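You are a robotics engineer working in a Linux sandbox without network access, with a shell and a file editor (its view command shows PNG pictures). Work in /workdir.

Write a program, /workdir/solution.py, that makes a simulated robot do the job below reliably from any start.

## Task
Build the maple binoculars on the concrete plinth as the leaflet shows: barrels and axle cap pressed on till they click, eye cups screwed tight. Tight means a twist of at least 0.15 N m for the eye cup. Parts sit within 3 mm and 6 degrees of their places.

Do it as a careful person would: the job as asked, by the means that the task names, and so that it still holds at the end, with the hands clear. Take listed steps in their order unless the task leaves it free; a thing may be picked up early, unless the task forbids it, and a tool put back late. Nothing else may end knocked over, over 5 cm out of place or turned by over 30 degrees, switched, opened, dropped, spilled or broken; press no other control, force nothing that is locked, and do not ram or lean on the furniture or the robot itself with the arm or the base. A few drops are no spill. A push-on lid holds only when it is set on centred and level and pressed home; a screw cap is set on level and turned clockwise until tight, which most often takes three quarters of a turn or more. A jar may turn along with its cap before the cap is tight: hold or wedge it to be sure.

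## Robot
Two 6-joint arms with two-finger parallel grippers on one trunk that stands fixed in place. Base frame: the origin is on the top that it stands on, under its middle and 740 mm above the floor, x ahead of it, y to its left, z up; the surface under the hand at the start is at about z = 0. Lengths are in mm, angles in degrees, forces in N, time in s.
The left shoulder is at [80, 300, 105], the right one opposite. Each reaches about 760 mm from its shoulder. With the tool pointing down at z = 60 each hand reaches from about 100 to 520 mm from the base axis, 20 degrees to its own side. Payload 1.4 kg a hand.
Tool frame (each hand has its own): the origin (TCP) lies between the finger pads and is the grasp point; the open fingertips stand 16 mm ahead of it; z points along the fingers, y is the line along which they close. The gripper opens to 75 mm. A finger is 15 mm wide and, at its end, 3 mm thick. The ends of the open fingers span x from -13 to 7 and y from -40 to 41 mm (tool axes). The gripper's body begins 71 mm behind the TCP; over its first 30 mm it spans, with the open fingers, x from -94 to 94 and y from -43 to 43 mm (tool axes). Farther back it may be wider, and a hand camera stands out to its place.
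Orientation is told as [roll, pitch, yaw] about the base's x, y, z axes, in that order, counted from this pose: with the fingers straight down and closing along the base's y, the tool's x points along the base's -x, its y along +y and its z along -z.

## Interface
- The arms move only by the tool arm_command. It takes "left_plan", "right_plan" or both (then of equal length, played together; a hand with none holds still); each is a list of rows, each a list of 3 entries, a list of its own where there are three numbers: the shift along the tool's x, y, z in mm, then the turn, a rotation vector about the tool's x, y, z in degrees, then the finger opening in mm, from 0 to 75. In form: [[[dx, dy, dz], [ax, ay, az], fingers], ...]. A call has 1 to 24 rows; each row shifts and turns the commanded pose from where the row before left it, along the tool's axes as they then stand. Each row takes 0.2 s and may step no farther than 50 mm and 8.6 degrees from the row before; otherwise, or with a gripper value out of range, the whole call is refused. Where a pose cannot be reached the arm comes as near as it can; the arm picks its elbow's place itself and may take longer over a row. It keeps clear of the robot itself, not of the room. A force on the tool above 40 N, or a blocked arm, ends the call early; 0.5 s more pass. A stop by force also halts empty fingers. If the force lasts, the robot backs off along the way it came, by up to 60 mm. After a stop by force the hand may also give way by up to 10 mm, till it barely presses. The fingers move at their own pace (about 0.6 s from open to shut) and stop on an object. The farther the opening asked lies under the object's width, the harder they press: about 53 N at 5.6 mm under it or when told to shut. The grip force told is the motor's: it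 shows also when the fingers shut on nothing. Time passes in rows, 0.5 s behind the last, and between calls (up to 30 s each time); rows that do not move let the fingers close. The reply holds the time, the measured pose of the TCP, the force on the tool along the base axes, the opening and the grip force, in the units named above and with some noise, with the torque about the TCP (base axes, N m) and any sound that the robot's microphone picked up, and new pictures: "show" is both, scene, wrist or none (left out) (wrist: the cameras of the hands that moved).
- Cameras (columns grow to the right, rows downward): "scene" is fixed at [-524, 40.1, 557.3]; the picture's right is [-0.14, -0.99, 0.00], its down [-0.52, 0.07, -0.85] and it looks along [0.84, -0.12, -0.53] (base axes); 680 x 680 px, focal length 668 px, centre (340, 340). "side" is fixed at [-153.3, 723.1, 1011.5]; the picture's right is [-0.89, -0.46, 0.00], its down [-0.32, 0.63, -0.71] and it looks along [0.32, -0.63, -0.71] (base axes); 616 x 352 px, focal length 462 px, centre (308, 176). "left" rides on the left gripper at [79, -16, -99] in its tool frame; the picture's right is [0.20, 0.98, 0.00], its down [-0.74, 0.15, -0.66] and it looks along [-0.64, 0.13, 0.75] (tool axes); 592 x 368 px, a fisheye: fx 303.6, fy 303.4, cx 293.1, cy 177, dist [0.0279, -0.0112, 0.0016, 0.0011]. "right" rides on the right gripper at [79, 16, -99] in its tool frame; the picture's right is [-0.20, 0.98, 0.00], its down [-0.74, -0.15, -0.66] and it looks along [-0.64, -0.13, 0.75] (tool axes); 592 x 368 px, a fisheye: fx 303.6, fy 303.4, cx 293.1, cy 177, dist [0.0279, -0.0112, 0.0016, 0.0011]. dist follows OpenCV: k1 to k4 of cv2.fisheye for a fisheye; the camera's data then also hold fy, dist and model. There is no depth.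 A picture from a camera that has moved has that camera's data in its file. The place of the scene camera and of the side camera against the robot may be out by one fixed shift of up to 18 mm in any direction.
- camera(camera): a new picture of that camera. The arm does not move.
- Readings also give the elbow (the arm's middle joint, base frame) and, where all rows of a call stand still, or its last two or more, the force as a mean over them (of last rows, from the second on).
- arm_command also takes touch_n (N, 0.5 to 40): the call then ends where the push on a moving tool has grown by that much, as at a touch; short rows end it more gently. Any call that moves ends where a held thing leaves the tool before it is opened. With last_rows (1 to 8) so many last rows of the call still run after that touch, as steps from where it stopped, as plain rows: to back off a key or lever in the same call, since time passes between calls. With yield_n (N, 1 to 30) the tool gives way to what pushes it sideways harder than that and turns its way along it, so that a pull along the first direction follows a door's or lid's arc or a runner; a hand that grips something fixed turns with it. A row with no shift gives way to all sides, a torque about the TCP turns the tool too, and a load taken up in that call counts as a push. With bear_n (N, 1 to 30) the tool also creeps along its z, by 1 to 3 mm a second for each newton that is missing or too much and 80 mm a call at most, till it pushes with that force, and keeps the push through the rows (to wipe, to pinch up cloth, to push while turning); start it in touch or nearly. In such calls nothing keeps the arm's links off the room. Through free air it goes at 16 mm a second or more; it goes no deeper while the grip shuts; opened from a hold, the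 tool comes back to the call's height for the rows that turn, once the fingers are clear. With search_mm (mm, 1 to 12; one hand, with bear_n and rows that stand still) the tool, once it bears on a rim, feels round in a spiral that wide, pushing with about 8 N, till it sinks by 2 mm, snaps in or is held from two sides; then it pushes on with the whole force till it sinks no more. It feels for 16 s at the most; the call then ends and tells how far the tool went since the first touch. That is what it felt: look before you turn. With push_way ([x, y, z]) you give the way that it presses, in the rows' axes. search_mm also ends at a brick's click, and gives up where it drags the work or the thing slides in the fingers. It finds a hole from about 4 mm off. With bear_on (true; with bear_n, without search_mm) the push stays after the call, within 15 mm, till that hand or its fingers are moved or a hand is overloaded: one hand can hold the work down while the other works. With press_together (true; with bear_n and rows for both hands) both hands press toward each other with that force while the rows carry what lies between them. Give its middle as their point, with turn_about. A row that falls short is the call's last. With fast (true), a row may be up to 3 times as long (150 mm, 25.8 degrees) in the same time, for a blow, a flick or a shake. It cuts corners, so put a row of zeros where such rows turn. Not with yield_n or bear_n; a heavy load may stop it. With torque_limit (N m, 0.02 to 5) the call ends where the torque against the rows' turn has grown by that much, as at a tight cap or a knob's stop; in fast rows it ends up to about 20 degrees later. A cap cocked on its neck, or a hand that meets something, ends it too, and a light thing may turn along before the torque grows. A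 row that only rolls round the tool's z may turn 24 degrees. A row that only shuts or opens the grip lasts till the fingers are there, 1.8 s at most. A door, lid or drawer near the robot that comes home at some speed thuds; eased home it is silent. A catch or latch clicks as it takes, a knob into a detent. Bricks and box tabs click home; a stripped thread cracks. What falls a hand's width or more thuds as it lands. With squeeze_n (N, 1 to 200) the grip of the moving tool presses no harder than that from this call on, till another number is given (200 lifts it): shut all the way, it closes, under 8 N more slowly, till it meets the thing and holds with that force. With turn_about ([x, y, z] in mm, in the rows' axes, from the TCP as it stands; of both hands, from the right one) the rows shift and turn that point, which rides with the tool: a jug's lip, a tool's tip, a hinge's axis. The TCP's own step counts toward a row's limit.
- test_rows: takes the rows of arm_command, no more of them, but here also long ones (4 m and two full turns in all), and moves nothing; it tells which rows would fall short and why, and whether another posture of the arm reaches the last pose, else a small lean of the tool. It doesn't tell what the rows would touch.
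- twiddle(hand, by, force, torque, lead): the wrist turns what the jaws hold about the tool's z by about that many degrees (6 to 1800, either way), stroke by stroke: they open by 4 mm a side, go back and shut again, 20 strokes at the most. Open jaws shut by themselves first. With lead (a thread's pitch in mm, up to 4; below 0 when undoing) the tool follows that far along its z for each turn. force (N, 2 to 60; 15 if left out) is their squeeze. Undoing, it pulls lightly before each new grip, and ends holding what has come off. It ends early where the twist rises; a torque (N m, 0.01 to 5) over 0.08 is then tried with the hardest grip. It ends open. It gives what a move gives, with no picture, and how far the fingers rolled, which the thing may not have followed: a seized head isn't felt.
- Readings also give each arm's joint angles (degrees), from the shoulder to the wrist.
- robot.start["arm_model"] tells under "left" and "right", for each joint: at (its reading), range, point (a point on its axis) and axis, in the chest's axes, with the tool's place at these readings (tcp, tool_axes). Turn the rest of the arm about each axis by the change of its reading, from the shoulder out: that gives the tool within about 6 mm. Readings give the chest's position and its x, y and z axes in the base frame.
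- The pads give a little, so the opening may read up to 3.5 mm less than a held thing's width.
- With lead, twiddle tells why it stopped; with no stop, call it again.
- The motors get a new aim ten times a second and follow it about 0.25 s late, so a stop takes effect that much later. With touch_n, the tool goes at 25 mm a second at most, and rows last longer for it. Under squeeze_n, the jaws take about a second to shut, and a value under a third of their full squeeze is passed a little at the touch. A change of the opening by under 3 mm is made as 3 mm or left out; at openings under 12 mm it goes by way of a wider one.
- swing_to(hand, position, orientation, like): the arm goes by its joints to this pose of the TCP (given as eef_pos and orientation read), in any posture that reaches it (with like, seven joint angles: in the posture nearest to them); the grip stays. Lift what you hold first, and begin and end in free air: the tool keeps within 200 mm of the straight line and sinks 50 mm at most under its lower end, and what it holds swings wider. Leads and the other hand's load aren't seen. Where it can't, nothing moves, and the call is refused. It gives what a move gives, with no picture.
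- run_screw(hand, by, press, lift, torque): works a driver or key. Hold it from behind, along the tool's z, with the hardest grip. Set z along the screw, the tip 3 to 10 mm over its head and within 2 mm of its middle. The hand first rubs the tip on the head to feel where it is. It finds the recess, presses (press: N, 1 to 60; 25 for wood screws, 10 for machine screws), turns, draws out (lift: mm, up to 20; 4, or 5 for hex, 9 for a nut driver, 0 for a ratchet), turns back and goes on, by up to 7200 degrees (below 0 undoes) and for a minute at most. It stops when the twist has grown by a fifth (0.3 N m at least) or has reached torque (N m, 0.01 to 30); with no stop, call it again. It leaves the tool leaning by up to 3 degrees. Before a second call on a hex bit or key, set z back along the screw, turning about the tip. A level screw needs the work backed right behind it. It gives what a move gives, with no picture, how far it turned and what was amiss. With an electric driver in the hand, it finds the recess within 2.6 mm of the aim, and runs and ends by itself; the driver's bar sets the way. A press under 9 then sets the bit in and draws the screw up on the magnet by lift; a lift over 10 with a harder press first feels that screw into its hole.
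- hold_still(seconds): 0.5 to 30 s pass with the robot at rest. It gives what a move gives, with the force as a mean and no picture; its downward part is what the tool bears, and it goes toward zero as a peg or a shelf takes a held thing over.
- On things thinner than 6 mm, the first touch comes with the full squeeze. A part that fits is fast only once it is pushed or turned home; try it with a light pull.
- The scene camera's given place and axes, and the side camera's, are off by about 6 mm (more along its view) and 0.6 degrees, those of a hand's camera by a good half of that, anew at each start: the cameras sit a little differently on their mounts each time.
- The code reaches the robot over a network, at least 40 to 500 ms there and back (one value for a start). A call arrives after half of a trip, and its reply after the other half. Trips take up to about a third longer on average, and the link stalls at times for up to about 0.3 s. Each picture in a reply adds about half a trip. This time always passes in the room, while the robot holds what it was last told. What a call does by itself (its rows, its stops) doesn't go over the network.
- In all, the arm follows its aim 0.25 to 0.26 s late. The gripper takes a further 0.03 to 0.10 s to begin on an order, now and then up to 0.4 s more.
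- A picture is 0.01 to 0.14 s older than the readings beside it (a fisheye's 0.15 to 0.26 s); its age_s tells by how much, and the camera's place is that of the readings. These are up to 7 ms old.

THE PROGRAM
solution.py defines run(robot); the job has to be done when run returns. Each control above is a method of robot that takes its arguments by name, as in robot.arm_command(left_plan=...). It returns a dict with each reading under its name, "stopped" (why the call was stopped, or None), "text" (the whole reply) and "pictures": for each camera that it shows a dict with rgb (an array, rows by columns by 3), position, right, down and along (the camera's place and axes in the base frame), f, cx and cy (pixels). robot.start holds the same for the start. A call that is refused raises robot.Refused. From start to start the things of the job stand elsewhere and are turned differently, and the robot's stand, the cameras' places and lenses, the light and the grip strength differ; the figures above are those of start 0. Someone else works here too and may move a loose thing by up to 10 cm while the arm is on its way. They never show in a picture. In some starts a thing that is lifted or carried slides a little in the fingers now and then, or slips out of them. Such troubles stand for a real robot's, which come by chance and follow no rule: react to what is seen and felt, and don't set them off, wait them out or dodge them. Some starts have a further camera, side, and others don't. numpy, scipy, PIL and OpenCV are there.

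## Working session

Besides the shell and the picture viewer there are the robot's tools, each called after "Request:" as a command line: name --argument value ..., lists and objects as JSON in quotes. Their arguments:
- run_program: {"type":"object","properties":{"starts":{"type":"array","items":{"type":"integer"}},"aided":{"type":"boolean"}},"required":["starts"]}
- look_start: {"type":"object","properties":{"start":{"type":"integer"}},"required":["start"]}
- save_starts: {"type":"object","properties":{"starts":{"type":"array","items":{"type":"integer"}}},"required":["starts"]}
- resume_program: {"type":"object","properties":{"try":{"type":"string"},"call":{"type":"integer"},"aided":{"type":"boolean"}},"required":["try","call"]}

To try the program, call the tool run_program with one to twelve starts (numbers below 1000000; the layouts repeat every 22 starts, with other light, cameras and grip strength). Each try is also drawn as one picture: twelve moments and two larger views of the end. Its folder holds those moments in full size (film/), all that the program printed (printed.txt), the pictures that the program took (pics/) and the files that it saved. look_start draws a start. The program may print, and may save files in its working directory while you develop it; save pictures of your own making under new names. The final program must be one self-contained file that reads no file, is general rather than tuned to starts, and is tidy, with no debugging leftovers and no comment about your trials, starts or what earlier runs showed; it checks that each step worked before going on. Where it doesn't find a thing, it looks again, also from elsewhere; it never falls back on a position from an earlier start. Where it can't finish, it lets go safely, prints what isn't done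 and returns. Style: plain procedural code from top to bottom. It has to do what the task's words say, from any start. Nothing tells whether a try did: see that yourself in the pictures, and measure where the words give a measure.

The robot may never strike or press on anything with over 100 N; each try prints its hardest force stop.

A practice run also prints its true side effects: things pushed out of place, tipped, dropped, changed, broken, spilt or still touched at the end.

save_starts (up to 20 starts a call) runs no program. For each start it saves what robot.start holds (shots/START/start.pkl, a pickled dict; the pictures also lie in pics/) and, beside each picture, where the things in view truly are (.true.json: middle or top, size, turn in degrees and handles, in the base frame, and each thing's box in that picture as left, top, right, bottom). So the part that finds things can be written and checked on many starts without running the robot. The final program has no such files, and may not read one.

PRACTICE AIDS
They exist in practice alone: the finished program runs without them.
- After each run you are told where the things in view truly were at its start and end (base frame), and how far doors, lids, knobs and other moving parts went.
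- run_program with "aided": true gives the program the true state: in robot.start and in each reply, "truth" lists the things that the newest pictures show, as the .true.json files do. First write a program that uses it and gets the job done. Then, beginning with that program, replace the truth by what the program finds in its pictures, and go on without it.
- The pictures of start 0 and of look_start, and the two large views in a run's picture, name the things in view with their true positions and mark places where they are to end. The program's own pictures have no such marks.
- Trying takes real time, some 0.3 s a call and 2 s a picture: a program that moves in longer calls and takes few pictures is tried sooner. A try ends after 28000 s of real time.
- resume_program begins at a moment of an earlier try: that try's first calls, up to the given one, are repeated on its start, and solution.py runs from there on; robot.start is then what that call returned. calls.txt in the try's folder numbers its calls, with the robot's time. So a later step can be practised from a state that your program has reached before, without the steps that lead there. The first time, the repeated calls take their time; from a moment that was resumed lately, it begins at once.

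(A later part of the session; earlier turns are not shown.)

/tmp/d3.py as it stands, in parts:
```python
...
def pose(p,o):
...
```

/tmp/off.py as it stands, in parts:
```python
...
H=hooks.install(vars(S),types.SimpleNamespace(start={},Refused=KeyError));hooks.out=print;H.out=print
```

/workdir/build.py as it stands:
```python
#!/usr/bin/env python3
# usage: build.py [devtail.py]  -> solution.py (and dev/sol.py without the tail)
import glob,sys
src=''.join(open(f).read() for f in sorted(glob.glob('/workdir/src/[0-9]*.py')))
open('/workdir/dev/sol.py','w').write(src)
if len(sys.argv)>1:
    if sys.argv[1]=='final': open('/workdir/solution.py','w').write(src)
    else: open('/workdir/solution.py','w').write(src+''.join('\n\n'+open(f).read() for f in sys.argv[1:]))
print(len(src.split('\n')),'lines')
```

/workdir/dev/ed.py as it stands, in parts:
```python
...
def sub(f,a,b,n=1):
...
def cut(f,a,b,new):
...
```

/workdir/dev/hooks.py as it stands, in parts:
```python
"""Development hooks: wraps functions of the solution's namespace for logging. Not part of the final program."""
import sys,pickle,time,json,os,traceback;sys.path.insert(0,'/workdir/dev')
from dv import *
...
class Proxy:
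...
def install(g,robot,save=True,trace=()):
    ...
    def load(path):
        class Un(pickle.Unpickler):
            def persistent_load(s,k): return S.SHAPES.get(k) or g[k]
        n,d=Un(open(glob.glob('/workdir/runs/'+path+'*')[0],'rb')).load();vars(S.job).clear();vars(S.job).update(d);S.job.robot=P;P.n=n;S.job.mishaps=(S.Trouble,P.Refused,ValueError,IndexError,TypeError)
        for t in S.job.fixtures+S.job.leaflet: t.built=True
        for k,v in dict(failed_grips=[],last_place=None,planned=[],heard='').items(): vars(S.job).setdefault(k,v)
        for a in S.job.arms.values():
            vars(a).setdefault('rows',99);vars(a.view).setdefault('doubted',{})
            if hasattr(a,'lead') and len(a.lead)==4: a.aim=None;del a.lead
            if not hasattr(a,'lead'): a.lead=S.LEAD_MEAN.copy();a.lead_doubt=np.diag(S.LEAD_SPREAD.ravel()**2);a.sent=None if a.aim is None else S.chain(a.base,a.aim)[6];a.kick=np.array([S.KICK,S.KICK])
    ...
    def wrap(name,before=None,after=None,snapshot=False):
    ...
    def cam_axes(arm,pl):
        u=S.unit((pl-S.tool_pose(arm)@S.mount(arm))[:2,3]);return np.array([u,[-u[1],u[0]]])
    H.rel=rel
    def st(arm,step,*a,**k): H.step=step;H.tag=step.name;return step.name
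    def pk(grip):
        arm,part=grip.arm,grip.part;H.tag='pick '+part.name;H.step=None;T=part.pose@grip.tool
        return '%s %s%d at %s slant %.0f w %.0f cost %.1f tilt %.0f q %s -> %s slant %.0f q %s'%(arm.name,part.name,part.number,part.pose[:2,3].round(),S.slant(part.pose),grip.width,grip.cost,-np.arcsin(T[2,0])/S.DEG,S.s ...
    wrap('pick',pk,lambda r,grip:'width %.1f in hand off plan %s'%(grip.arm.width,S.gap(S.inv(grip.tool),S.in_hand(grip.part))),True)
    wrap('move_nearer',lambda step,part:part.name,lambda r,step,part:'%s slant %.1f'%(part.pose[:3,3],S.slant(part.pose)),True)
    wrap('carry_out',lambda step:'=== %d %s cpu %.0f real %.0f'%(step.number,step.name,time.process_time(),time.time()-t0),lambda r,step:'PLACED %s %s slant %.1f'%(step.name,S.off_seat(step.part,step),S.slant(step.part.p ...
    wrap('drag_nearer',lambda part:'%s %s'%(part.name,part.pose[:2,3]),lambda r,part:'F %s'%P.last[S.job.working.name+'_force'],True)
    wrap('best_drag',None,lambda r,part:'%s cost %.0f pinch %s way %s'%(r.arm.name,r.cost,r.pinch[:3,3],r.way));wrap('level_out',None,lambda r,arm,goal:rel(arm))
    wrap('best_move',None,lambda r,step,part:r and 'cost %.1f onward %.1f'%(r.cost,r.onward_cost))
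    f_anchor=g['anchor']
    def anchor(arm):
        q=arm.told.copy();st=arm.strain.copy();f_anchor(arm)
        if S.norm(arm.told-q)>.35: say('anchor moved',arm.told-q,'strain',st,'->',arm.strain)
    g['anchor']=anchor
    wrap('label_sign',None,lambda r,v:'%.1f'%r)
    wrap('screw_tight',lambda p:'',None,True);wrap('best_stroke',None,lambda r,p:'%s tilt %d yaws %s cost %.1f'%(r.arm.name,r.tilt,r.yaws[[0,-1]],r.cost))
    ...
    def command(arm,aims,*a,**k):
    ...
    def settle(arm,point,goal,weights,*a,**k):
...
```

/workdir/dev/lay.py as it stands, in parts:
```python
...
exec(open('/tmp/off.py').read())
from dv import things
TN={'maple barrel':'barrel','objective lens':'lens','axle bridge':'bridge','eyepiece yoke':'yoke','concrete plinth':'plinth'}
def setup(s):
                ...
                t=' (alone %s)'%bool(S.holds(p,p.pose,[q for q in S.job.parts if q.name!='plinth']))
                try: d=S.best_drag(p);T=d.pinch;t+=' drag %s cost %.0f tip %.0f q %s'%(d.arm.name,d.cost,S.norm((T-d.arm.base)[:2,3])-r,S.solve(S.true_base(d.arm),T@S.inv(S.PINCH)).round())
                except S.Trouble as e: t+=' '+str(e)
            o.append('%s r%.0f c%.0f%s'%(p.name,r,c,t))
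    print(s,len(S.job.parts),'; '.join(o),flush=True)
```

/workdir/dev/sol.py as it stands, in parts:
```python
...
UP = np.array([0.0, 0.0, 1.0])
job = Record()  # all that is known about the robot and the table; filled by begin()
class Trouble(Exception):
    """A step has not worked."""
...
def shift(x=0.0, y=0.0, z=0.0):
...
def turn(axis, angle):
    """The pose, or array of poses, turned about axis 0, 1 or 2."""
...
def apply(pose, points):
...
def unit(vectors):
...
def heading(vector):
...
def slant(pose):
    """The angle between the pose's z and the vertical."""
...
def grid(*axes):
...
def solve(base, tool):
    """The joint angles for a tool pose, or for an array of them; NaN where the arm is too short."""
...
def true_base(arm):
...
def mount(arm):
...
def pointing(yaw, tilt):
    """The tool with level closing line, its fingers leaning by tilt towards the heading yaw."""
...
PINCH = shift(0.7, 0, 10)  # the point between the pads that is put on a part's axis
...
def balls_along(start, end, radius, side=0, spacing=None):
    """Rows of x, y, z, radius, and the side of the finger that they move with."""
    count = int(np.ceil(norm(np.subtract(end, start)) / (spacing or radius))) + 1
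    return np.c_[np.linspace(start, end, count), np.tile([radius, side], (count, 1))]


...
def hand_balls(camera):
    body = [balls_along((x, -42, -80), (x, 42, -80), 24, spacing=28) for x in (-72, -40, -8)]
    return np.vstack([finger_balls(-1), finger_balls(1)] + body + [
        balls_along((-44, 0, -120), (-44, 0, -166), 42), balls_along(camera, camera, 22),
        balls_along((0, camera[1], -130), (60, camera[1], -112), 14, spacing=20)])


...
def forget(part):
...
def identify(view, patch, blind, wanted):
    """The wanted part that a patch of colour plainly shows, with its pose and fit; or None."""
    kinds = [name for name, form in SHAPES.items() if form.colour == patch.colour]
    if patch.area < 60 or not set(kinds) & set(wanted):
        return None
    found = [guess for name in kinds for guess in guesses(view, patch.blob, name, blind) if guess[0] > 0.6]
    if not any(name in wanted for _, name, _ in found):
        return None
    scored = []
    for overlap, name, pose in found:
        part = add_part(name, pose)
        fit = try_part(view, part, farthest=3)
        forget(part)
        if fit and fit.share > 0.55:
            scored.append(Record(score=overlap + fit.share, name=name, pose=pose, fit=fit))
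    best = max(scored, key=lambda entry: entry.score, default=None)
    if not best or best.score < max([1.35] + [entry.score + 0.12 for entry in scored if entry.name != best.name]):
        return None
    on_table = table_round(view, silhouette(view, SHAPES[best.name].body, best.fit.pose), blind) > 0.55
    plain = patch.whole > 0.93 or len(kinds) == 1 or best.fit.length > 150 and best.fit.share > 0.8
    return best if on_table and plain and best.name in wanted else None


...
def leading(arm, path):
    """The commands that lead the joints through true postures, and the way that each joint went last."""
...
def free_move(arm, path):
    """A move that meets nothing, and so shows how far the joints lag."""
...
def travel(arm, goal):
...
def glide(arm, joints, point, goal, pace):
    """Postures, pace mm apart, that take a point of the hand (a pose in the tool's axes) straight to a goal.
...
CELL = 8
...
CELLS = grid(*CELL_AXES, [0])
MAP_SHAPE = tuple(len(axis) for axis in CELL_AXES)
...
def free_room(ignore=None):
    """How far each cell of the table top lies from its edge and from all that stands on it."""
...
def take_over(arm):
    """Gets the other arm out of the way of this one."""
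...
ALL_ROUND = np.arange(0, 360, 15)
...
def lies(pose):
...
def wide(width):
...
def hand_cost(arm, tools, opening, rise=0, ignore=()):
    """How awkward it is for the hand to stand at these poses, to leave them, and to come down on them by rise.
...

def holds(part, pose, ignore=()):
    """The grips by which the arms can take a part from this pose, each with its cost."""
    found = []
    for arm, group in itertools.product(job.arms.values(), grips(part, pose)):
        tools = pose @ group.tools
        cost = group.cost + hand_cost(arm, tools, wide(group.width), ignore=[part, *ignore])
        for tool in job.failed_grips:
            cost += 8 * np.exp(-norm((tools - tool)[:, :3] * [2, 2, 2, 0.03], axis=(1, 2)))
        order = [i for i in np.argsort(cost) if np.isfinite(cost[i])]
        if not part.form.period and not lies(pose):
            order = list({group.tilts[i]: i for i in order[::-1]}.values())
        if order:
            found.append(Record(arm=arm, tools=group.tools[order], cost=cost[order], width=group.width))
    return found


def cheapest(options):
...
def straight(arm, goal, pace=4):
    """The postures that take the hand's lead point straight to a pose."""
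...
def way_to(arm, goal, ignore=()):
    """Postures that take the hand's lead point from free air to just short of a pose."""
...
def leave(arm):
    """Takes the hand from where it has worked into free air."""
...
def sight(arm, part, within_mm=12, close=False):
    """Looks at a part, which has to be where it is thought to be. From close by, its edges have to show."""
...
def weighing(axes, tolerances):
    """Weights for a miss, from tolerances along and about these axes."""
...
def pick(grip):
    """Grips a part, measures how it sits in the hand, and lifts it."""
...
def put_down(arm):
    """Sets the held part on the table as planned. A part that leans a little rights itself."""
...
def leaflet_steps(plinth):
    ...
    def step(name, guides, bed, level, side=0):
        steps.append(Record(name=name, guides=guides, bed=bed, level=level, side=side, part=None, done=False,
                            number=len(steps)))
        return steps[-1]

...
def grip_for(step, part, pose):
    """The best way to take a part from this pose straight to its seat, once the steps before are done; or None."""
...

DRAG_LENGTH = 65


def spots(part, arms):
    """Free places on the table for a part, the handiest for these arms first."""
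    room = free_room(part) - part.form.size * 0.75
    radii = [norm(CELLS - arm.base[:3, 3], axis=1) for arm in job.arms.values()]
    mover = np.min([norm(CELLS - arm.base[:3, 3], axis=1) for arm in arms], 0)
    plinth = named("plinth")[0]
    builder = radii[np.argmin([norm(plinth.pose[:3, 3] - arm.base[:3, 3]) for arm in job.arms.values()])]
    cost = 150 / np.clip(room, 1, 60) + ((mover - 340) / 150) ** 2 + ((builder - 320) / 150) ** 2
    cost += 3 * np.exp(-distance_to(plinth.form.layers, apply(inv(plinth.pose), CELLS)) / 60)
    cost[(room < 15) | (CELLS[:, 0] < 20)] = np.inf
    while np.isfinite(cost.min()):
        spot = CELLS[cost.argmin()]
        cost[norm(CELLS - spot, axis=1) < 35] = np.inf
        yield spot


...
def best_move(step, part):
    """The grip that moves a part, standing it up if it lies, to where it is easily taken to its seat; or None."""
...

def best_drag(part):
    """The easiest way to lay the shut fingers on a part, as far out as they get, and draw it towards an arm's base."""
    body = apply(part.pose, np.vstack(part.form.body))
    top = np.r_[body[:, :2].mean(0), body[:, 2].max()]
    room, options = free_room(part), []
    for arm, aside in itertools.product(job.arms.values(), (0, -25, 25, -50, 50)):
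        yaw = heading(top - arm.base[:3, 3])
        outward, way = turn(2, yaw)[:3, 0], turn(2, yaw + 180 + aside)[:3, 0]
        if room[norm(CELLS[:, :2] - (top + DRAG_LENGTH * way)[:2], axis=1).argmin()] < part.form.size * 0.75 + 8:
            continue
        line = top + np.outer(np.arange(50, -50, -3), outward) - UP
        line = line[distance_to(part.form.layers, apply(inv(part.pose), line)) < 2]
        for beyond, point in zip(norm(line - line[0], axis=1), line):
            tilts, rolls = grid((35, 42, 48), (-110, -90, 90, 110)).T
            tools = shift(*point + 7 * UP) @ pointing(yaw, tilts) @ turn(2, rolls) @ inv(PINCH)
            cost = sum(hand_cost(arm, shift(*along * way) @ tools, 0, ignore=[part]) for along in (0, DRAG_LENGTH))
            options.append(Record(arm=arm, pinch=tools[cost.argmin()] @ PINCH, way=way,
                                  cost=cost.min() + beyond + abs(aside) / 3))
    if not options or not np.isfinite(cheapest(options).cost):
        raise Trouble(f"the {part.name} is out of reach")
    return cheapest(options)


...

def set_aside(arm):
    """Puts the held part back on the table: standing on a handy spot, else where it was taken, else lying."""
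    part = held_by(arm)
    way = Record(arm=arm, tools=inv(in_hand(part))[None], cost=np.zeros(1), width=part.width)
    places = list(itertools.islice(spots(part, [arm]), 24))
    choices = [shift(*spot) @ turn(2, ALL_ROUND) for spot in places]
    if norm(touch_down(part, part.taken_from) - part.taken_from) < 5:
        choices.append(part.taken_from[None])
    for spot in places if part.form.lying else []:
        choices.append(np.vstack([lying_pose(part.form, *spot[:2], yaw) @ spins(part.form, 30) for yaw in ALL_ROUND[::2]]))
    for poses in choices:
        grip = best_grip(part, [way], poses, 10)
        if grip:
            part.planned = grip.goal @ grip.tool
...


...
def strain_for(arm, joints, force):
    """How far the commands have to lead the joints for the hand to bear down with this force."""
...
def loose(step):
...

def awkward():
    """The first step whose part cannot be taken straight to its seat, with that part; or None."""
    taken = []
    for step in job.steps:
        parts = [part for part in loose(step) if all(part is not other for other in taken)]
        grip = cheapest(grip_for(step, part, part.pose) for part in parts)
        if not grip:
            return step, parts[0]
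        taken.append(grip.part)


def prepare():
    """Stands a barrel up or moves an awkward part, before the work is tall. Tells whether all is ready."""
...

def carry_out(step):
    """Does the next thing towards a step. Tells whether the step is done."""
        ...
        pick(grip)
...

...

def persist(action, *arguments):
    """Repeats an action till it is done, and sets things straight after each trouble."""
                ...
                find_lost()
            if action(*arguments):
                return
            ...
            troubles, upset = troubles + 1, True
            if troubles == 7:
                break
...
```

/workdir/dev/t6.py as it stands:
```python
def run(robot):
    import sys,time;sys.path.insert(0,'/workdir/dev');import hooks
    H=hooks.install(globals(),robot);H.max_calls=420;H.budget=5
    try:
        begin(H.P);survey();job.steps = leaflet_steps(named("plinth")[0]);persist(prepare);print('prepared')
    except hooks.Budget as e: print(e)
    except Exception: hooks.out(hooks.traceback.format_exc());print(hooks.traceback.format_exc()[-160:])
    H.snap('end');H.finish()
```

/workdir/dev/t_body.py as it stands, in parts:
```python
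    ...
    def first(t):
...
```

```bash
cd /workdir; cp -r src /tmp/src_bak6; cat dev/ed.py; cat /tmp/off.py; cat > /tmp/e1.py <<'EOF'
import sys;sys.path.insert(0,'/workdir/dev')
from ed import *
sub('2_arm','''    body = [balls_along((x, -42, -80), (x, 42, -80), 24, spacing=28) for x in (-72, -40, -8)]
''','''    body = [balls_along((-72, y, -80), (-8, y, -80), 24, side=y / 41, spacing=32) for y in (-22, -7, 7, 22)]
''')
sub('2_arm','"""Rows of x, y, z, radius, and the side of the finger that they move with."""','"""Rows of x, y, z, radius, and the share of the half opening by which they move along y."""')
sub('4_find','best = max(scored, key=lambda entry: entry.score, default=None)','best = max(scored, key=lambda entry: entry.score - 0.1 * lies(entry.pose), default=None)')
sub('8_build','''DRAG_LENGTH = 65


def spots''','''def spots''')
cut('8_build','def best_drag(part):','def set_aside(arm):','''def tracks(part, middle):
    """Shifts along the table that take a part into easier reach or freer room, each with its gain, the best first."""
    shifts = np.vstack([turn(2, ALL_ROUND)[:, :3, 0] * length for length in (35, 65)])
    places = middle + np.linspace(0, 1, 5)[:, None, None] * shifts
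    cells = np.round((places - CELLS[0]) / CELL).astype(int)
    room = free_room(part).reshape(MAP_SHAPE)[cells[..., 0], cells[..., 1]] - 0.75 * part.form.size
    radius = np.min([norm(places - arm.base[:3, 3], axis=-1) for arm in job.arms.values()], 0)
    cost = np.maximum(np.abs(radius - 380) - 120, 0) / 3 - np.minimum(room, 40) / 4
    gains = cost[0] - cost[-1] - np.maximum(np.minimum(room[0], 5) - room.min(0), 0)
    return [(gains[i], shifts[i]) for i in np.argsort(-gains) if gains[i] > 2]


# How far behind a part's edge and how far below its top the fingertips may go to push it, and the cost of that.
HOOKS = np.array([(7, -1, 12), (11, 1, 7), (16, 3, 3), (16, 7, 0)])


def hook_behind(arm, part, edge, track):
    """The easiest pose of the shut fingers behind a point of a part's upper edge, to draw it along a track."""
    hooks, tilts, rolls = grid(range(len(HOOKS)), (0, 20, 35, 48, 54, 58, 61), (-105, -90, 0, 90, 105)).T
    behind, below, cost = HOOKS[hooks.astype(int)].T
    tools = pointing(heading(edge - arm.base[:3, 3]), tilts) @ turn(2, rolls)
    behind = behind + 6 * np.abs(tools[:, :3, 0] @ unit(track))
    tools[:, :3, 3] = edge - np.outer(behind, unit(track)) - np.outer(below, UP)
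    tools = tools @ shift(z=-6) @ inv(PINCH)
    cost = cost + tilts / 15 + hand_cost(arm, tools, 0) + wariness(tools)
    for share in (0.5, 1):
        fine = np.isfinite(cost)
        cost[fine] += hand_cost(arm, shift(*share * track) @ tools[fine], 0, ignore=[part]) / 2
    return Record(part=part, arm=arm, tool=inv(part.pose) @ tools[cost.argmin()], track=track, cost=cost.min())


def best_push(part):
    """The best way to push a part to where it is easier to grip; or None."""
    body = apply(part.pose, np.vstack(part.form.body))
    middle = np.r_[body[:, :2].mean(0), min(body[:, 2].max(), 50)]
    sides, options = ConvexHull(body[:, :2]).equations, []
    for gain, track in tracks(part, middle):
        if options and cheapest(options).cost < 4 - gain:
            break
        way = unit(track)
        facing = np.maximum(-sides[:, :2] @ way[:2], 0.01)
        for aside in (0, -0.3, 0.3) if part.form.period else (0,):
            point = middle + aside * part.form.size * np.cross(UP, way)
            depths = -(sides[:, :2] @ point[:2] + sides[:, 2]) / facing
            for arm in job.arms.values() if depths.min() > 0 and facing[depths.argmin()] > 0.75 else []:
                push = hook_behind(arm, part, point - depths.min() * way, track)
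                push.cost += 10 * abs(aside) + 20 * (1 - facing[depths.argmin()]) - gain
                options += [push] if np.isfinite(push.cost) else []
    return cheapest(options)


def push_along(push):
    """Hooks the shut fingers behind a part and draws it along the table. It has to be looked for afterwards."""
    arm, part = push.arm, push.part
    job.failed_grips.append(part.pose @ push.tool)

    def over(height):
        return shift(z=height) @ part.pose @ push.tool @ PINCH

    take_over(arm)
    arm.opening = 0.0
    travel(arm, way_to(arm, over(8))[0])
    sight(arm, part)
    free_move(arm, way_to(arm, over(8)))
    sight(arm, part)
    settle(arm, PINCH, over(8), weighing(np.eye(4), [2, 2, 3, 3, 3, 4]))
    down = straight(arm, over(0), 2)
    path = np.vstack([down, down[-1:], down[-1:], glide(arm, down[-1], PINCH, shift(*push.track + 12 * unit(push.track)) @ over(0), 4)])
    forces = np.clip(np.arange(len(path)) - len(down) + 1, 0, 2)
    command(arm, [aim + strain_for(arm, joints, force) for aim, joints, force in zip(leading(arm, path)[0], path, forces)])
    job.last_place = part.pose[:3, 3] + push.track
    job.dropped.add(part.name)
    forget(part)
    leave(arm)


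def move_nearer(step, part):
    """Carries or pushes a part that cannot be taken straight to its seat to a better place. Tells whether it could."""
    grip = best_move(step, part)
    push = (not grip or grip.cost > 26) and best_push(part)
    if push:
        push_along(push)
    elif grip:
        pick(grip)
        put_down(grip.arm)
    return bool(push or grip)


''')
sub('7_hand','''        cost = group.cost + hand_cost(arm, tools, wide(group.width), ignore=[part, *ignore])
        for tool in job.failed_grips:
            cost += 8 * np.exp(-norm((tools - tool)[:, :3] * [2, 2, 2, 0.03], axis=(1, 2)))
''','''        cost = group.cost + hand_cost(arm, tools, wide(group.width), ignore=[part, *ignore]) + wariness(tools)
''')
sub('7_hand','''def holds(part, pose, ignore=()):''','''def wariness(tools):
    """The extra cost of tool poses that are like those that have been tried before."""
    return sum(8 * np.exp(-norm((tools - tool)[:, :3] * [2, 2, 2, 0.03], axis=(1, 2))) for tool in job.tried)


def holds(part, pose, ignore=()):''')
sub('8_build','job.failed_grips','job.tried',0);sub('9_run','failed_grips','tried',0)
cut('9_run','def awkward():','def carry_out(step):','''def prepare(step):
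    """Stands a step's part up or moves it, before the work is tall. Tells whether there is no more to do for now."""
    parts = [part for part in loose(step) if all(part is not other.meant for other in job.steps[:step.number])]
    grip = cheapest(grip_for(step, part, part.pose) for part in parts)
    step.meant = grip and grip.part
    return bool(grip) or not move_nearer(step, parts[-1])


''')
sub('9_run','''        if not grip:
            move_nearer(step, parts[0])
            return False
''','''        if not grip:
            if not any(move_nearer(step, part) for part in parts):
                raise Trouble(f"the {step.name} cannot be got at")
            return False
''')
sub('9_run','''        persist(prepare)
        for step in job.steps:
            persist(carry_out, step)
''','''        for step in job.steps:
            persist(prepare, step)
        for step in job.steps:
            persist(carry_out, step)
''')
sub('9_run','if troubles == 7:','if troubles == 12:')
sub('9_run','def persist(action, *arguments):','def persist(action, step):')
sub('9_run','action(*arguments)','action(step)')
sub('8_build','part=None, done=False,\n                            number=len(steps)))','number=len(steps),\n                            meant=None, part=None, done=False))')
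EOF
python3 /tmp/e1.py; ./build.py
python3 - <<'EOF'
import re
p='/workdir/dev/hooks.py';s=open(p).read()
s=s.replace("dict(failed_grips=[],","dict(tried=[],last_grip=np.eye(4),")
s=s.replace("vars(a).setdefault('rows',99);","a.balls=S.hand_balls(a.mount[:3,3]);vars(a).setdefault('rows',99);")
s=s.replace("        for t in S.job.fixtures+S.job.leaflet: t.built=True\n","        for t in S.job.fixtures+S.job.leaflet: t.built=True\n        for t in S.job.steps: vars(t).setdefault('meant',None)\n")
s=s.replace("""wrap('drag_nearer',lambda part:'%s %s'%(part.name,part.pose[:2,3]),lambda r,part:""","""wrap('push_along',lambda p:'%s %s'%(p.part.name,p.part.pose[:2,3]),lambda r,p:""")
s=s.replace("""wrap('best_drag',None,lambda r,part:'%s cost %.0f pinch %s way %s'%(r.arm.name,r.cost,r.pinch[:3,3],r.way))""","""H.push=lambda r:r and '%s cost %.0f tip %s track %s q %s tilt %.0f'%(r.arm.name,r.cost,((r.part.pose@r.tool@[.7,0,16,1])[:3]-r.part.pose[:3,3]).round(),r.track[:2].round(),S.solve(S.true_base(r.arm),r.part.pose@r.tool).round(),180-S.slant(r.part.pose@r.tool));wrap('best_push',None,lambda r,part:H.push(r))""")
s=s.replace("lambda r,step,part:'%s slant %.1f'%(part.pose[:3,3],S.slant(part.pose)),True)","lambda r,step,part:'%s %s slant %.1f'%(r,part.pose[:3,3],S.slant(part.pose)),True)")
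open(p,'w').write(s)
p='/workdir/dev/lay.py';s=open(p).read()
a=s.index("                try: d=S.best_drag");b=s.index("            o.append")
s=s[:a]+"                t0=time.time();t+=' push %s (%.0fs)'%(H.push(S.best_push(p)),time.time()-t0)\n"+s[b:]
s=s.replace("from dv import things","from dv import things\nimport time")
open(p,'w').write(s)
p='/workdir/dev/t6.py';s=open(p).read()
s=s.replace("persist(prepare);","[persist(prepare,s) for s in job.steps];")
open(p,'w').write(s)
EOF
(OMP_NUM_THREADS=1 python3 dev/lay.py 2 4 5 12 20 0 1 3 6 7 8 > /tmp/l1.txt 2>&1 &  OMP_NUM_THREADS=1 python3 dev/lay.py 9 10 11 13 14 15 16 17 18 19 21 > /tmp/l2.txt 2>&1; wait); cat /tmp/l1.txt /tmp/l2.txt
```

```text
import os
def path(f): return '/workdir/'+f if os.path.exists('/workdir/'+f) else '/workdir/src/'+f+'.py'
def sub(f,a,b,n=1):
    f=path(f);s=open(f).read();assert a in s,(f,a);open(f,'w').write(s.replace(a,b) if n==0 else s.replace(a,b,n))
def cut(f,a,b,new):
    f=path(f);s=open(f).read();i=s.index(a);j=s.index(b,i+1) if b else len(s);open(f,'w').write(s[:i]+new+s[j:])
import numpy as np,cv2;import sys,os,time;sys.path.insert(0,'/workdir/dev');os.makedirs('/tmp/w',exist_ok=True);os.chdir('/tmp/w')
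import sol as S,hooks,types
H=hooks.install(vars(S),types.SimpleNamespace(start={},Refused=KeyError));hooks.out=print;H.out=print
2515 lines
[36] best_push -> right cost 5 tip [23. 23.  7.] track [-25. -25.] q [  5.  69.  44.  13.   5. -87.] tilt 54
2 16 lens r674 c13; short eyepiece r697 c99 (alone False) push right cost 5 tip [23. 23.  7.] track [-25. -25.] q [  5.  69.  44.  13.   5. -87.] tilt 54 (0s)
[36] best_push -> right cost 3 tip [27. 27.  4.] track [-46. -46.] q [ -7.  73.  43.   3.   5. -87.] tilt 61
[36] best_push -> right cost -3 tip [33. 19. 12.] track [-56. -33.] q [   8.   73.   38.   15.    4. -102.] tilt 54
4 16 yoke r720 c99 (alone False) push right cost 3 tip [27. 27.  4.] track [-46. -46.] q [ -7.  73.  43.   3.   5. -87.] tilt 61 (1s); lens r700 c99 (alone False) push right cost -3 tip [33. 19. 12.] track [-56. -33.] q [   8.   73.   38.   15.    4. -102.] tilt 54 (0s)
5 16 
[36] best_push -> right cost -8 tip [ 42. -11.  30.] track [-63.  17.] q [-19.  68.  40.  17.  -4.  87.] tilt 54
12 16 lens hood r679 c99 (alone False) push right cost -8 tip [ 42. -11.  30.] track [-63.  17.] q [-19.  68.  40.  17.  -4.  87.] tilt 54 (0s)
[36] best_push -> right cost -6 tip [33.  9.  4.] track [-63. -17.] q [-12.  62.  54.  16.   4. -86.] tilt 48
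20 16 yoke r659 c99 (alone False) push right cost -6 tip [33.  9.  4.] track [-63. -17.] q [-12.  62.  54.  16.   4. -86.] tilt 48 (1s)
0 16 
1 16 
3 16 
[36] best_push -> right cost 2 tip [26. 37. 25.] track [-33. -56.] q [ -4.  66.  46.  14.   5. -86.] tilt 54
6 16 prism housing r695 c99 (alone True) push right cost 2 tip [26. 37. 25.] track [-33. -56.] q [ -4.  66.  46.  14.   5. -86.] tilt 54 (1s)
7 16 
8 16 
9 16 
10 16 
11 16 
13 16 
14 16 
15 16 
16 16 
17 16 
18 16 
[36] best_push -> right cost -7 tip [29. -8.  9.] track [-63.  17.] q [  3.  59.  59.  14.   3. -87.] tilt 48
19 16 dioptre ring r650 c99 (alone True) push right cost -7 tip [29. -8.  9.] track [-63.  17.] q [  3.  59.  59.  14.   3. -87.] tilt 48 (0s)
21 16 
```

```bash
cd /workdir; sed -i 's/H.budget=5/H.budget=8/' dev/t6.py; ./build.py dev/t6.py
```

```text
2515 lines
```

Request:
run_program --starts '[24,26,34,20,27]' --aided true

```text
start 24: the program ran to its end; ended at 353 s after 154 calls; force stops 0; side effects: none; picture: runs/037_start24/film.png
truly, at the start (base frame, mm): concrete plinth middle [259.0, -258.0, 16.0], turned 140.0 degrees; axle bridge middle [440.0, -168.0, 37.0], turned 137.0 degrees; eyepiece yoke middle [413.0, -326.0, 6.0], turned -99.0 degrees; lens hood middle [123.0, -128.0, 17.0], turned -124.0 degrees; objective lens middle [163.0, -11.0, 8.0], turned 131.0 degrees; prism housing middle [314.0, 43.0, 39.0], turned 45.0 degrees; lens hood middle [605.0, -496.0, 17.0], turned 62.0 degrees; objective lens middle [699.0, -513.0, 8.0], turned -18.0 degrees; prism housing middle [611.0, -335.0, 39.0], turned 131.0 degrees; long eyepiece middle [347.0, -13.0, 13.0], turned 164.0 degrees; short eyepiece middle [757.0, -323.0, 7.0], turned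 80.0 degrees; dioptre ring middle [546.0, -307.0, 6.0], turned -1.0 degrees; focus ring middle [205.0, 78.0, 7.0], turned 15.0 degrees; maple barrel middle [295.0, -123.0, 24.0], turned 132.0 degrees; eye cup middle [279.0, 200.0, 9.0], turned -178.0 degrees; maple barrel middle [232.0, -409.0, 24.0], turned -20.0 degrees
truly, at the end (base frame, mm): concrete plinth middle [259.0, -258.0, 16.0], turned 140.0 degrees; axle bridge middle [440.0, -168.0, 37.0], turned 137.0 degrees; eyepiece yoke middle [413.0, -326.0, 6.0], turned -99.0 degrees; lens hood middle [123.0, -128.0, 17.0], turned -124.0 degrees; objective lens middle [163.0, -11.0, 8.0], turned 131.0 degrees; prism housing middle [314.0, 43.0, 39.0], turned 45.0 degrees; lens hood middle [605.0, -496.0, 17.0], turned 62.0 degrees; objective lens middle [658.0, -448.0, 8.0], turned -19.0 degrees; prism housing middle [611.0, -335.0, 39.0], turned 131.0 degrees; long eyepiece middle [347.0, -13.0, 13.0], turned 164.0 degrees; short eyepiece middle [757.0, -350.0, 7.0], turned 72.0 degrees; dioptre ring middle [546.0, -307.0, 6.0], turned -1.0 degrees; focus ring middle [205.0, 78.0, 7.0], turned 15.0 degrees; maple barrel middle [267.0, -499.0, 38.0], turned 178.0 degrees; eye cup middle [279.0, 200.0, 9.0], turned -178.0 degrees; maple barrel middle [341.0, -589.0, 38.0], turned 170.0 degrees
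154 prepared
calls 154 looks 40 real 293 cpu 26 []

start 26: the program ran to its end; ended at 399 s after 176 calls; force stops 0; side effects: none; picture: runs/037_start26/film.png
truly, at the start (base frame, mm): concrete plinth middle [376.0, -221.0, 16.0], turned -45.0 degrees; axle bridge middle [398.0, -21.0, 37.0], turned -60.0 degrees; eyepiece yoke middle [759.0, -472.0, 6.0], turned 163.0 degrees; lens hood middle [534.0, -232.0, 17.0], turned -112.0 degrees; objective lens middle [151.0, -212.0, 8.0], turned -78.0 degrees; prism housing middle [208.0, 0.0, 39.0], turned 61.0 degrees; lens hood middle [588.0, -340.0, 17.0], turned 40.0 degrees; objective lens middle [760.0, -277.0, 8.0], turned -135.0 degrees; prism housing middle [262.0, -299.0, 39.0], turned -179.0 degrees; long eyepiece middle [315.0, -54.0, 13.0], turned -163.0 degrees; dioptre ring middle [450.0, -348.0, 6.0], turned 169.0 degrees; focus ring middle [254.0, -87.0, 7.0], turned 3.0 degrees; maple barrel middle [126.0, 96.0, 24.0], turned 139.0 degrees; eye cup middle [110.0, -7.0, 9.0], turned -71.0 degrees; maple barrel middle [313.0, -371.0, 24.0], turned 53.0 degrees; eye cup middle [490.0, -296.0, 9.0], turned 120.0 degrees
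truly, at the end (base frame, mm): concrete plinth middle [376.0, -221.0, 16.0], turned -45.0 degrees; axle bridge middle [398.0, -21.0, 37.0], turned -60.0 degrees; eyepiece yoke middle [734.0, -406.0, 6.0], turned 151.0 degrees; lens hood middle [534.0, -232.0, 17.0], turned -112.0 degrees; objective lens middle [151.0, -212.0, 8.0], turned -78.0 degrees; prism housing middle [208.0, 0.0, 39.0], turned 61.0 degrees; lens hood middle [588.0, -340.0, 17.0], turned 40.0 degrees; objective lens middle [635.0, -241.0, 8.0], turned -161.0 degrees; prism housing middle [262.0, -299.0, 39.0], turned -179.0 degrees; long eyepiece middle [315.0, -54.0, 13.0], turned -163.0 degrees; short eyepiece middle [585.0, -424.0, 7.0], turned -142.0 degrees; dioptre ring middle [450.0, -348.0, 6.0], turned 169.0 degrees; focus ring middle [254.0, -87.0, 7.0], turned 3.0 degrees; maple barrel middle [128.0, 95.0, 38.0], turned 65.0 degrees; eye cup middle [110.0, -7.0, 9.0], turned -71.0 degrees; maple barrel middle [340.0, -474.0, 38.0], turned 166.0 degrees
176 prepared
calls 176 looks 42 real 321 cpu 27 []

start 34: the program ran to its end; ended at 314 s after 137 calls; force stops 0; side effects: none; picture: runs/037_start34/film.png
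truly, at the start (base frame, mm): concrete plinth middle [365.0, -215.0, 16.0], turned -45.0 degrees; axle bridge middle [277.0, 183.0, 37.0], turned -3.0 degrees; eyepiece yoke middle [507.0, -106.0, 6.0], turned -54.0 degrees; lens hood middle [336.0, -358.0, 17.0], turned -69.0 degrees; objective lens middle [86.0, -48.0, 8.0], turned -149.0 degrees; prism housing middle [231.0, 27.0, 39.0], turned -98.0 degrees; lens hood middle [717.0, -470.0, 17.0], turned 3.0 degrees; objective lens middle [585.0, -214.0, 8.0], turned -21.0 degrees; prism housing middle [531.0, -372.0, 39.0], turned 134.0 degrees; long eyepiece middle [170.0, 130.0, 13.0], turned 63.0 degrees; short eyepiece middle [405.0, -438.0, 7.0], turned -157.0 degrees; dioptre ring middle [286.0, -264.0, 6.0], turned 49.0 degrees; focus ring middle [427.0, -107.0, 7.0], turned -24.0 degrees; maple barrel middle [279.0, -71.0, 24.0], turned -87.0 degrees; eye cup middle [158.0, -176.0, 9.0], turned -15.0 degrees; maple barrel middle [377.0, -3.0, 24.0], turned 77.0 degrees
truly, at the end (base frame, mm): concrete plinth middle [365.0, -215.0, 16.0], turned -45.0 degrees; axle bridge middle [277.0, 183.0, 37.0], turned -3.0 degrees; eyepiece yoke middle [507.0, -106.0, 6.0], turned -54.0 degrees; lens hood middle [336.0, -358.0, 17.0], turned -69.0 degrees; objective lens middle [86.0, -48.0, 8.0], turned -149.0 degrees; prism housing middle [231.0, 27.0, 39.0], turned -98.0 degrees; lens hood middle [651.0, -451.0, 17.0], turned 2.0 degrees; objective lens middle [585.0, -214.0, 8.0], turned -21.0 degrees; prism housing middle [531.0, -372.0, 39.0], turned 134.0 degrees; long eyepiece middle [170.0, 130.0, 13.0], turned 63.0 degrees; short eyepiece middle [405.0, -438.0, 7.0], turned -157.0 degrees;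 dioptre ring middle [286.0, -264.0, 6.0], turned 49.0 degrees; focus ring middle [427.0, -107.0, 7.0], turned -24.0 degrees; maple barrel middle [221.0, -462.0, 38.0], turned -159.0 degrees; eye cup middle [158.0, -176.0, 9.0], turned -15.0 degrees; maple barrel middle [331.0, -533.0, 38.0], turned 160.0 degrees
117 Trying again: the eye cup is not where it was.
137 prepared
calls 137 looks 36 real 276 cpu 26 []

start 20: the program ran to its end; ended at 226 s after 97 calls; force stops 0; side effects: none; picture: runs/037_start20/film.png
truly, at the start (base frame, mm): concrete plinth middle [365.0, -215.0, 16.0], turned -45.0 degrees; axle bridge middle [351.0, -18.0, 37.0], turned -26.0 degrees; eyepiece yoke middle [684.0, -511.0, 6.0], turned 117.0 degrees; lens hood middle [186.0, -202.0, 17.0], turned 100.0 degrees; objective lens middle [198.0, 201.0, 8.0], turned -12.0 degrees; prism housing middle [173.0, -17.0, 39.0], turned -160.0 degrees; lens hood middle [668.0, -297.0, 17.0], turned -41.0 degrees; objective lens middle [535.0, -257.0, 8.0], turned 13.0 degrees; prism housing middle [551.0, -373.0, 39.0], turned 106.0 degrees; long eyepiece middle [258.0, 82.0, 13.0], turned 102.0 degrees; short eyepiece middle [415.0, -140.0, 7.0], turned -148.0 degrees; dioptre ring middle [518.0, -188.0, 6.0], turned 143.0 degrees; focus ring middle [134.0, 64.0, 7.0], turned -127.0 degrees; maple barrel middle [282.0, -328.0, 24.0], turned -144.0 degrees; eye cup middle [114.0, -129.0, 9.0], turned 122.0 degrees; maple barrel middle [418.0, -375.0, 24.0], turned 31.0 degrees
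truly, at the end (base frame, mm): concrete plinth middle [365.0, -215.0, 16.0], turned -45.0 degrees; axle bridge middle [351.0, -18.0, 37.0], turned -26.0 degrees; eyepiece yoke middle [617.0, -528.0, 6.0], turned 122.0 degrees; lens hood middle [186.0, -202.0, 17.0], turned 100.0 degrees; objective lens middle [198.0, 201.0, 8.0], turned -12.0 degrees; prism housing middle [173.0, -17.0, 39.0], turned -160.0 degrees; lens hood middle [668.0, -297.0, 17.0], turned -41.0 degrees; objective lens middle [535.0, -257.0, 8.0], turned 13.0 degrees; prism housing middle [551.0, -373.0, 39.0], turned 106.0 degrees; long eyepiece middle [258.0, 82.0, 13.0], turned 102.0 degrees; short eyepiece middle [415.0, -140.0, 7.0], turned -148.0 degrees; dioptre ring middle [518.0, -188.0, 6.0], turned 143.0 degrees; focus ring middle [134.0, 64.0, 7.0], turned -127.0 degrees; maple barrel middle [239.0, -455.0, 38.0], turned -155.0 degrees; eye cup middle [114.0, -129.0, 9.0], turned 122.0 degrees; maple barrel middle [394.0, -552.0, 38.0], turned 122.0 degrees
97 prepared
calls 97 looks 26 real 182 cpu 19 []

start 27: the program ran to its end; ended at 274 s after 112 calls; force stops 0; side effects: none; picture: runs/037_start27/film.png
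truly, at the start (base frame, mm): concrete plinth middle [359.0, -176.0, 16.0], turned -121.0 degrees; axle bridge middle [446.0, -51.0, 37.0], turned 128.0 degrees; eyepiece yoke middle [461.0, -230.0, 6.0], turned 55.0 degrees; lens hood middle [323.0, 192.0, 17.0], turned -96.0 degrees; objective lens middle [226.0, 29.0, 8.0], turned 18.0 degrees; prism housing middle [131.0, 80.0, 39.0], turned 70.0 degrees; lens hood middle [396.0, -549.0, 17.0], turned 10.0 degrees; objective lens middle [493.0, -432.0, 8.0], turned -20.0 degrees; prism housing middle [574.0, -237.0, 39.0], turned 32.0 degrees; long eyepiece middle [322.0, 41.0, 13.0], turned 84.0 degrees; short eyepiece middle [625.0, -411.0, 7.0], turned 65.0 degrees; dioptre ring middle [507.0, -330.0, 6.0], turned 138.0 degrees; focus ring middle [244.0, -307.0, 7.0], turned -56.0 degrees; maple barrel middle [260.0, -88.0, 24.0], turned 110.0 degrees; eye cup middle [124.0, -135.0, 9.0], turned 175.0 degrees; maple barrel middle [344.0, -380.0, 24.0], turned -61.0 degrees
truly, at the end (base frame, mm): concrete plinth middle [359.0, -176.0, 16.0], turned -121.0 degrees; axle bridge middle [446.0, -51.0, 37.0], turned 128.0 degrees; eyepiece yoke middle [461.0, -230.0, 6.0], turned 55.0 degrees; lens hood middle [323.0, 192.0, 17.0], turned -96.0 degrees; objective lens middle [226.0, 29.0, 8.0], turned 18.0 degrees; prism housing middle [131.0, 80.0, 39.0], turned 70.0 degrees; lens hood middle [396.0, -549.0, 17.0], turned 10.0 degrees; objective lens middle [493.0, -432.0, 8.0], turned -20.0 degrees; prism housing middle [542.0, -182.0, 39.0], turned 31.0 degrees; long eyepiece middle [322.0, 41.0, 13.0], turned 84.0 degrees; short eyepiece middle [625.0, -411.0, 7.0], turned 65.0 degrees; dioptre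 ring middle [507.0, -330.0, 6.0], turned 138.0 degrees; focus ring middle [244.0, -307.0, 7.0], turned -56.0 degrees; maple barrel middle [393.0, -386.0, 38.0], turned -151.0 degrees; eye cup middle [124.0, -135.0, 9.0], turned 175.0 degrees; maple barrel middle [263.0, -499.0, 38.0], turned 166.0 degrees
112 prepared
calls 112 looks 28 real 235 cpu 26 []
```

```bash
cd /workdir; for s in 24 26 34 20 27; do echo == $s; grep -v "stops so far" runs/037_start$s/log.txt | grep -E "push|PRINT|pick .*cost|!!|search" | cut -c1-210; done; grep -A22 "best_push" runs/037_start24/log.txt | grep -v "stops so far" | cut -c1-200 | head -70
```

```text
== 24
[34]  search ['dioptre ring', 'axle cap', 'short eyepiece', 'eye cup']
[59]  best_push -> right cost 11 tip [ 18. -31.  14.] track [-32.  56.] q [-15.  73.  33.  27.   3. -87.] tilt 48
[59]  push_along lens [ 712.86 -509.3 ]
[71]  push_along -> F [2.3, -0.4, 0.4]
[71] search ['lens']
[73]  pick right barrel11 at [ 208. -396.] slant 101 w 56 cost 10.9 tilt -22 q [-27.  19. 113.  71.   3.  -7.] -> [ 372. -592.   13.] slant 28 q [-54.  17. 118.   9. -38. -40.]
[91]  pick right barrel7 at [ 331. -149.] slant 101 w 56 cost 7.7 tilt -40 q [ 60.  24. 114.  56.  37. -68.] -> [ 276. -496.    7.] slant 14 q [-58. -10. 144.  17. -38. -48.]
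[116]  best_push -> right cost 9 tip [ 9. 32.  7.] track [ -9. -34.] q [   6.   73.   35.   25.    4. -100.] tilt 48
[116]  push_along short eyepiece [ 769.72 -319.21]
[130]  push_along -> F [3.0, 0.0, -0.3]
[130] search ['short eyepiece']
[132]  best_push -> right cost 15 tip [ 9. 32.  7.] track [ -9. -34.] q [   4.   74.   35.   25.    4. -100.] tilt 48
[132]  push_along short eyepiece [ 770.51 -335.59]
[151]  push_along -> F [3.2, -0.9, 1.0]
[151] search ['short eyepiece']
[154]  best_push -> None
[154] PRINT prepared
== 26
[33]  search ['lens hood', 'lens', 'axle cap', 'short eyepiece']
[38]  best_push -> right cost 2 tip [ 29. -29.   8.] track [-46.  46.] q [-6. 74. 39. 10. -5. 87.] tilt 58
[38]  push_along lens [ 760.79 -282.49]
[50]  push_along -> F [-0.6, 0.0, -0.5]
[50] search ['lens']
[52]  best_push -> right cost 11 tip [ 34. -19.  12.] track [-30.  17.] q [ -2.  73.  40.  14.  -4. 102.] tilt 54
[52]  push_along lens [ 751.49 -251.76]
[62]  push_along -> F [-0.8, -0.7, -1.0]
[62] search ['lens']
[65]  best_push -> right cost 3 tip [27.  7. 16.] track [-63. -17.] q [ 2. 62. 54. 17. -4. 87.] tilt 48
[65]  push_along lens [ 707.64 -229.34]
[78]  push_along -> F [-0.3, -0.1, -0.4]
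[78] search ['lens']
[80]  pick right barrel1 at [ 284. -401.] slant 101 w 56 cost 12.2 tilt -22 q [ -6.  29. 100.  77.  10. -55.] -> [ 348. -480.   13.] slant 28 q [-48.   7. 129.  18. -45. -46.]
[102]  pick left barrel9 at [155.  72.] slant 101 w 56 cost 9.8 tilt 48 q [-100.  -21.  150.   31.  -47.  -46.] -> [140. 104.   7.] slant 14 q [-29.   2. 143.  50.  36. -72.]
[131]  best_push -> right cost 3 tip [27. 27.  4.] track [-46. -46.] q [ -7.  76.  40.   5.   5. -87.] tilt 61
[131]  push_along yoke [ 757.45 -478.12]
[146]  push_along -> F [0.0, -0.1, -1.0]
[146] search ['yoke']
[149]  best_push -> right cost 2 tip [  9. -35.   4.] track [-17.  63.] q [-24.  75.  39.   9.  -5.  86.] tilt 58
[149]  push_along yoke [ 742.31 -505.21]
[162]  push_along -> F [2.6, -0.3, -0.4]
[162] search ['yoke']
[164]  best_push -> right cost 1 tip [ 19. -33.   4.] track [-32.  56.] q [-19.  69.  47.  11.  -5.  86.] tilt 54
[164]  push_along yoke [ 731.21 -442.31]
[174]  push_along -> F [0.2, 0.3, -0.7]
[174] search ['yoke']
[176] PRINT prepared
== 34
[33]  search ['axle cap', 'eye cup']
[38]  best_push -> right cost -8 tip [ 42. -11.  30.] track [-63.  17.] q [-19.  70.  38.  19.  -3.  88.] tilt 54
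[38]  push_along lens hood [ 716.73 -472.71]
[50]  push_along -> F [0.3, 0.4, -0.2]
[50] search ['lens hood']
[52]  pick right barrel12 at [367. -40.] slant 101 w 56 cost 20.7 tilt -21 q [ 57.  55.  55.  81.  35. -16.] -> [ 340. -544.   13.] slant 28 q [-27.   3. 140. -11.  33.   9.]
[76]  pick right barrel1 at [276. -36.] slant 101 w 56 cost 9.0 tilt 32 q [ 41.   4. 123.  33. -25. -47.] -> [ 236. -456.   13.] slant 28 q [-76.   8. 136.  51. -38.  69.]
[101]  best_push -> right cost 22 tip [23. -6. 19.] track [-34.   9.] q [  1.  62.  59.   6.  -4. 103.] tilt 54
[101]  push_along eye cup [ 741.22 -225.7 ]
[112]  push_along -> F [0.2, -0.4, -0.7]
[112] search ['eye cup']
[114]  best_push -> right cost -10 tip [31. 23. 11.] track [-56. -33.] q [ 4. 54. 66. 13. -3. 88.] tilt 48
[114]  push_along eye cup [ 686.64 -225.12]
[117] PRINT Trying again: the eye cup is not where it was.
[118] search ['eye cup']
[123]  best_push -> right cost -1 tip [31.  8. 15.] track [-63. -17.] q [ 3. 58. 60. 14. -3. 87.] tilt 48
[123]  push_along eye cup [ 699.82 -217.51]
[135]  push_along -> F [-1.6, -0.5, -1.0]
[135] search ['eye cup']
[137] PRINT prepared
== 20
[33]  search ['dioptre ring', 'axle cap']
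[35]  pick right barrel3 at [ 384. -398.] slant 101 w 56 cost 15.1 tilt -22 q [  1.  39.  81.  72.  24. -28.] -> [ 396. -568.   13.] slant 28 q [-25.  20. 115.   9.  41.  31.]
[56]  pick right barrel1 at [ 310. -313.] slant 101 w 56 cost 7.2 tilt 44 q [-22. -23. 149.  28. -36. -49.] -> [ 236. -464.    7.] slant 14 q [-77.  13. 132.  52. -39.  65.]
[82]  best_push -> right cost -6 tip [33.  9.  4.] track [-63. -17.] q [-12.  64.  51.  18.   5. -86.] tilt 48
[82]  push_along yoke [ 683.51 -517.22]
[94]  push_along -> F [-1.6, 1.3, -0.6]
[94] search ['yoke']
[97] PRINT prepared
== 27
[32]  search ['dioptre ring', 'axle cap', 'short eyepiece']
[40]  pick right barrel2 at [ 329. -341.] slant 102 w 56 cost 10.3 tilt -27 q [-31.  29. 101.  70. -26.  24.] -> [ 284. -496.   13.] slant 28 q [-60.   3. 128.  38. -45. -65.]
[62]  pick right barrel1 at [ 273. -116.] slant 101 w 56 cost 8.8 tilt -39 q [ 70.  31. 104.  69.  36. -31.] -> [ 388. -384.    7.] slant 14 q [-25.  -7. 143.   3. -27. -33.]
[85]  best_push -> right cost -7 tip [ 21. -12.   7.] track [-56.  32.] q [-16.  71.  37.  24.  -4. 102.] tilt 48
[85]  push_along axle cap [ 744.92 -432.48]
[107]  push_along -> F [1.4, -0.8, 0.6]
[107] search ['axle cap']
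[112] PRINT prepared
[59]  best_push -> right cost 11 tip [ 18. -31.  14.] track [-32.  56.] q [-15.  73.  33.  27.   3. -87.] tilt 48
[59]  push_along lens [ 712.86 -509.3 ]
[62]   look r 18  
[63]   anchor moved [ 0.02 -0.16  0.34 -0.14 -0.09 -0.01] strain [-0.03  0.08 -0.76  0.19  0.04 -0.18] -> [-0.09 -0.68  0.81 -0.62 -0.   -0.1 ]
[65]   look r 18  len12:94 hoo3:93
[67]   settle 2 steps [ 9.51 -2.65 -3.43 -0.4  -1.4  -0.05] -> [ 0.98 -0.33  0.79  0.55  1.17 -0.24] 0.7
[70]   anchor moved [ 0.07 -0.14  0.43 -0.58  0.08  0.03] strain [ 0.68 -1.78  2.26 -0.34  0.58  1.22] -> [-0.09 -0.98  1.44 -0.65 -0.14 -0.06]
[71]  push_along -> F [2.3, -0.4, 0.4]
[71] move_nearer -> True [ 712.22 -509.1     0.04] slant 0.0
[71] search ['lens']
[73]  look r 18  
[73] move_nearer barrel
[73]  best_move -> cost 10.9 onward 2.9
[73]  pick right barrel11 at [ 208. -396.] slant 101 w 56 cost 10.9 tilt -22 q [-27.  19. 113.  71.   3.  -7.] -> [ 372. -592.   13.] slant 28 q [-54.  17. 118.   9. -38. -40.]
[75]   look r 18  pli0:99 bar11:89
[78]   look r 18  pli0:98 bar11:94
[79]   settle 0 steps [-0.26  0.59 -0.3   0.03  0.13  0.17] -> [-0.26  0.59 -0.3   0.03  0.13  0.17] 0.6
[81]   look r 18  pli0:99 bar11:93
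[82]  pick -> width 55.0 in hand off plan [ 0.02 -1.44  0.17  0.39  0.17 -1.21]
[84]  look r 18 HELD 90% step [ 0.31  0.26  0.79 -0.24 -0.03  1.24] SLID bar11:91
[87]  look r 18 HELD 87% step [ 0.04 -0.02  0.04  0.02 -0.05 -0.09] bar11:88 cap16:95
[91]  look r 18  bar11:95
[91] move_nearer -> True [ 357.15 -588.13    0.02] slant 0.0
--
[116]  best_push -> right cost 9 tip [ 9. 32.  7.] track [ -9. -34.] q [   6.   73.   35.   25.    4. -100.] tilt 48
[116]  push_along short eyepiece [ 769.72 -319.21]
[120]   look r 18  
[123]   look r 18  eye17:93
[127]   settle 4 steps [ 9.7   1.72 -1.37  0.14 -1.4  -0.11] -> [ 0.17  1.54 -0.21  0.29  2.34 -1.12] 1.1
[129]   anchor moved [-0.14 -0.14  0.41 -0.41 -0.07 -0.04] strain [-1.06 -1.64  1.86  0.52  1.16 -0.35] -> [-0.07 -0.93  1.66 -0.76 -0.03  0.02]
[130]  push_along -> F [3.0, 0.0, -0.3]
[130] move_nearer -> True [ 770.13 -319.27   -0.02] slant 0.1
[130] search ['short eyepiece']
[132]  look r 18  
[132] move_nearer short eyepiece
[132]  best_move -> None
[132]  best_push -> right cost 15 tip [ 9. 32.  7.] track [ -9. -34.] q [   4.   74.   35.   25.    4. -100.] tilt 48
[132]  push_along short eyepiece [ 770.51 -335.59]
[133]   anchor moved [ 0.03 -0.4   0.77 -0.36  0.02  0.02] strain [ 0.1   0.   -0.6   0.2   0.19  0.15] -> [-0.   -0.03  0.19 -0.39 -0.01 -0.04]
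[135]   look r 18  
[137]   look r 18  eye17:94
[138]   anchor moved [ 0.   -0.92  1.82 -0.95  0.    0.02] strain [-0.03 -0.42  0.78 -1.14 -0.07  0.06] -> [-0.03 -0.09  0.36 -0.39 -0.08 -0.11]
[147]   anchor moved [ 0.   -0.21  0.78 -0.16 -0.    0.11] strain [-0.03 -0.97  0.96 -0.54 -0.08 -0.1 ] -> [-0.03 -0.77  1.35 -1.13 -0.08 -0.19]
[149]   settle 12 steps [ 7.88  0.13 -4.87  0.27 -1.12 -0.02] -> [ 3.88 -1.36 10.12  0.35  2.53 -0.46] 4.0
[151]  push_along -> F [3.2, -0.9, 1.0]
[151] move_nearer -> True [ 771.01 -335.47   -0.04] slant 0.1
[151] search ['short eyepiece']
[152]  anchor moved [-0.    0.03  0.76 -0.04  0.1   0.01] strain [-0.03 -0.46  0.33 -0.39 -0.15 -0.01] -> [-0.03 -0.96  1.34 -1.19 -0.17 -0.1 ]
[154]  look r 18  
[154] move_nearer short eyepiece
[154]  best_move -> None
[154]  best_push -> None
[154] move_nearer -> False [ 769.45 -347.09    0.01] slant 0.0
[154] PRINT prepared
```

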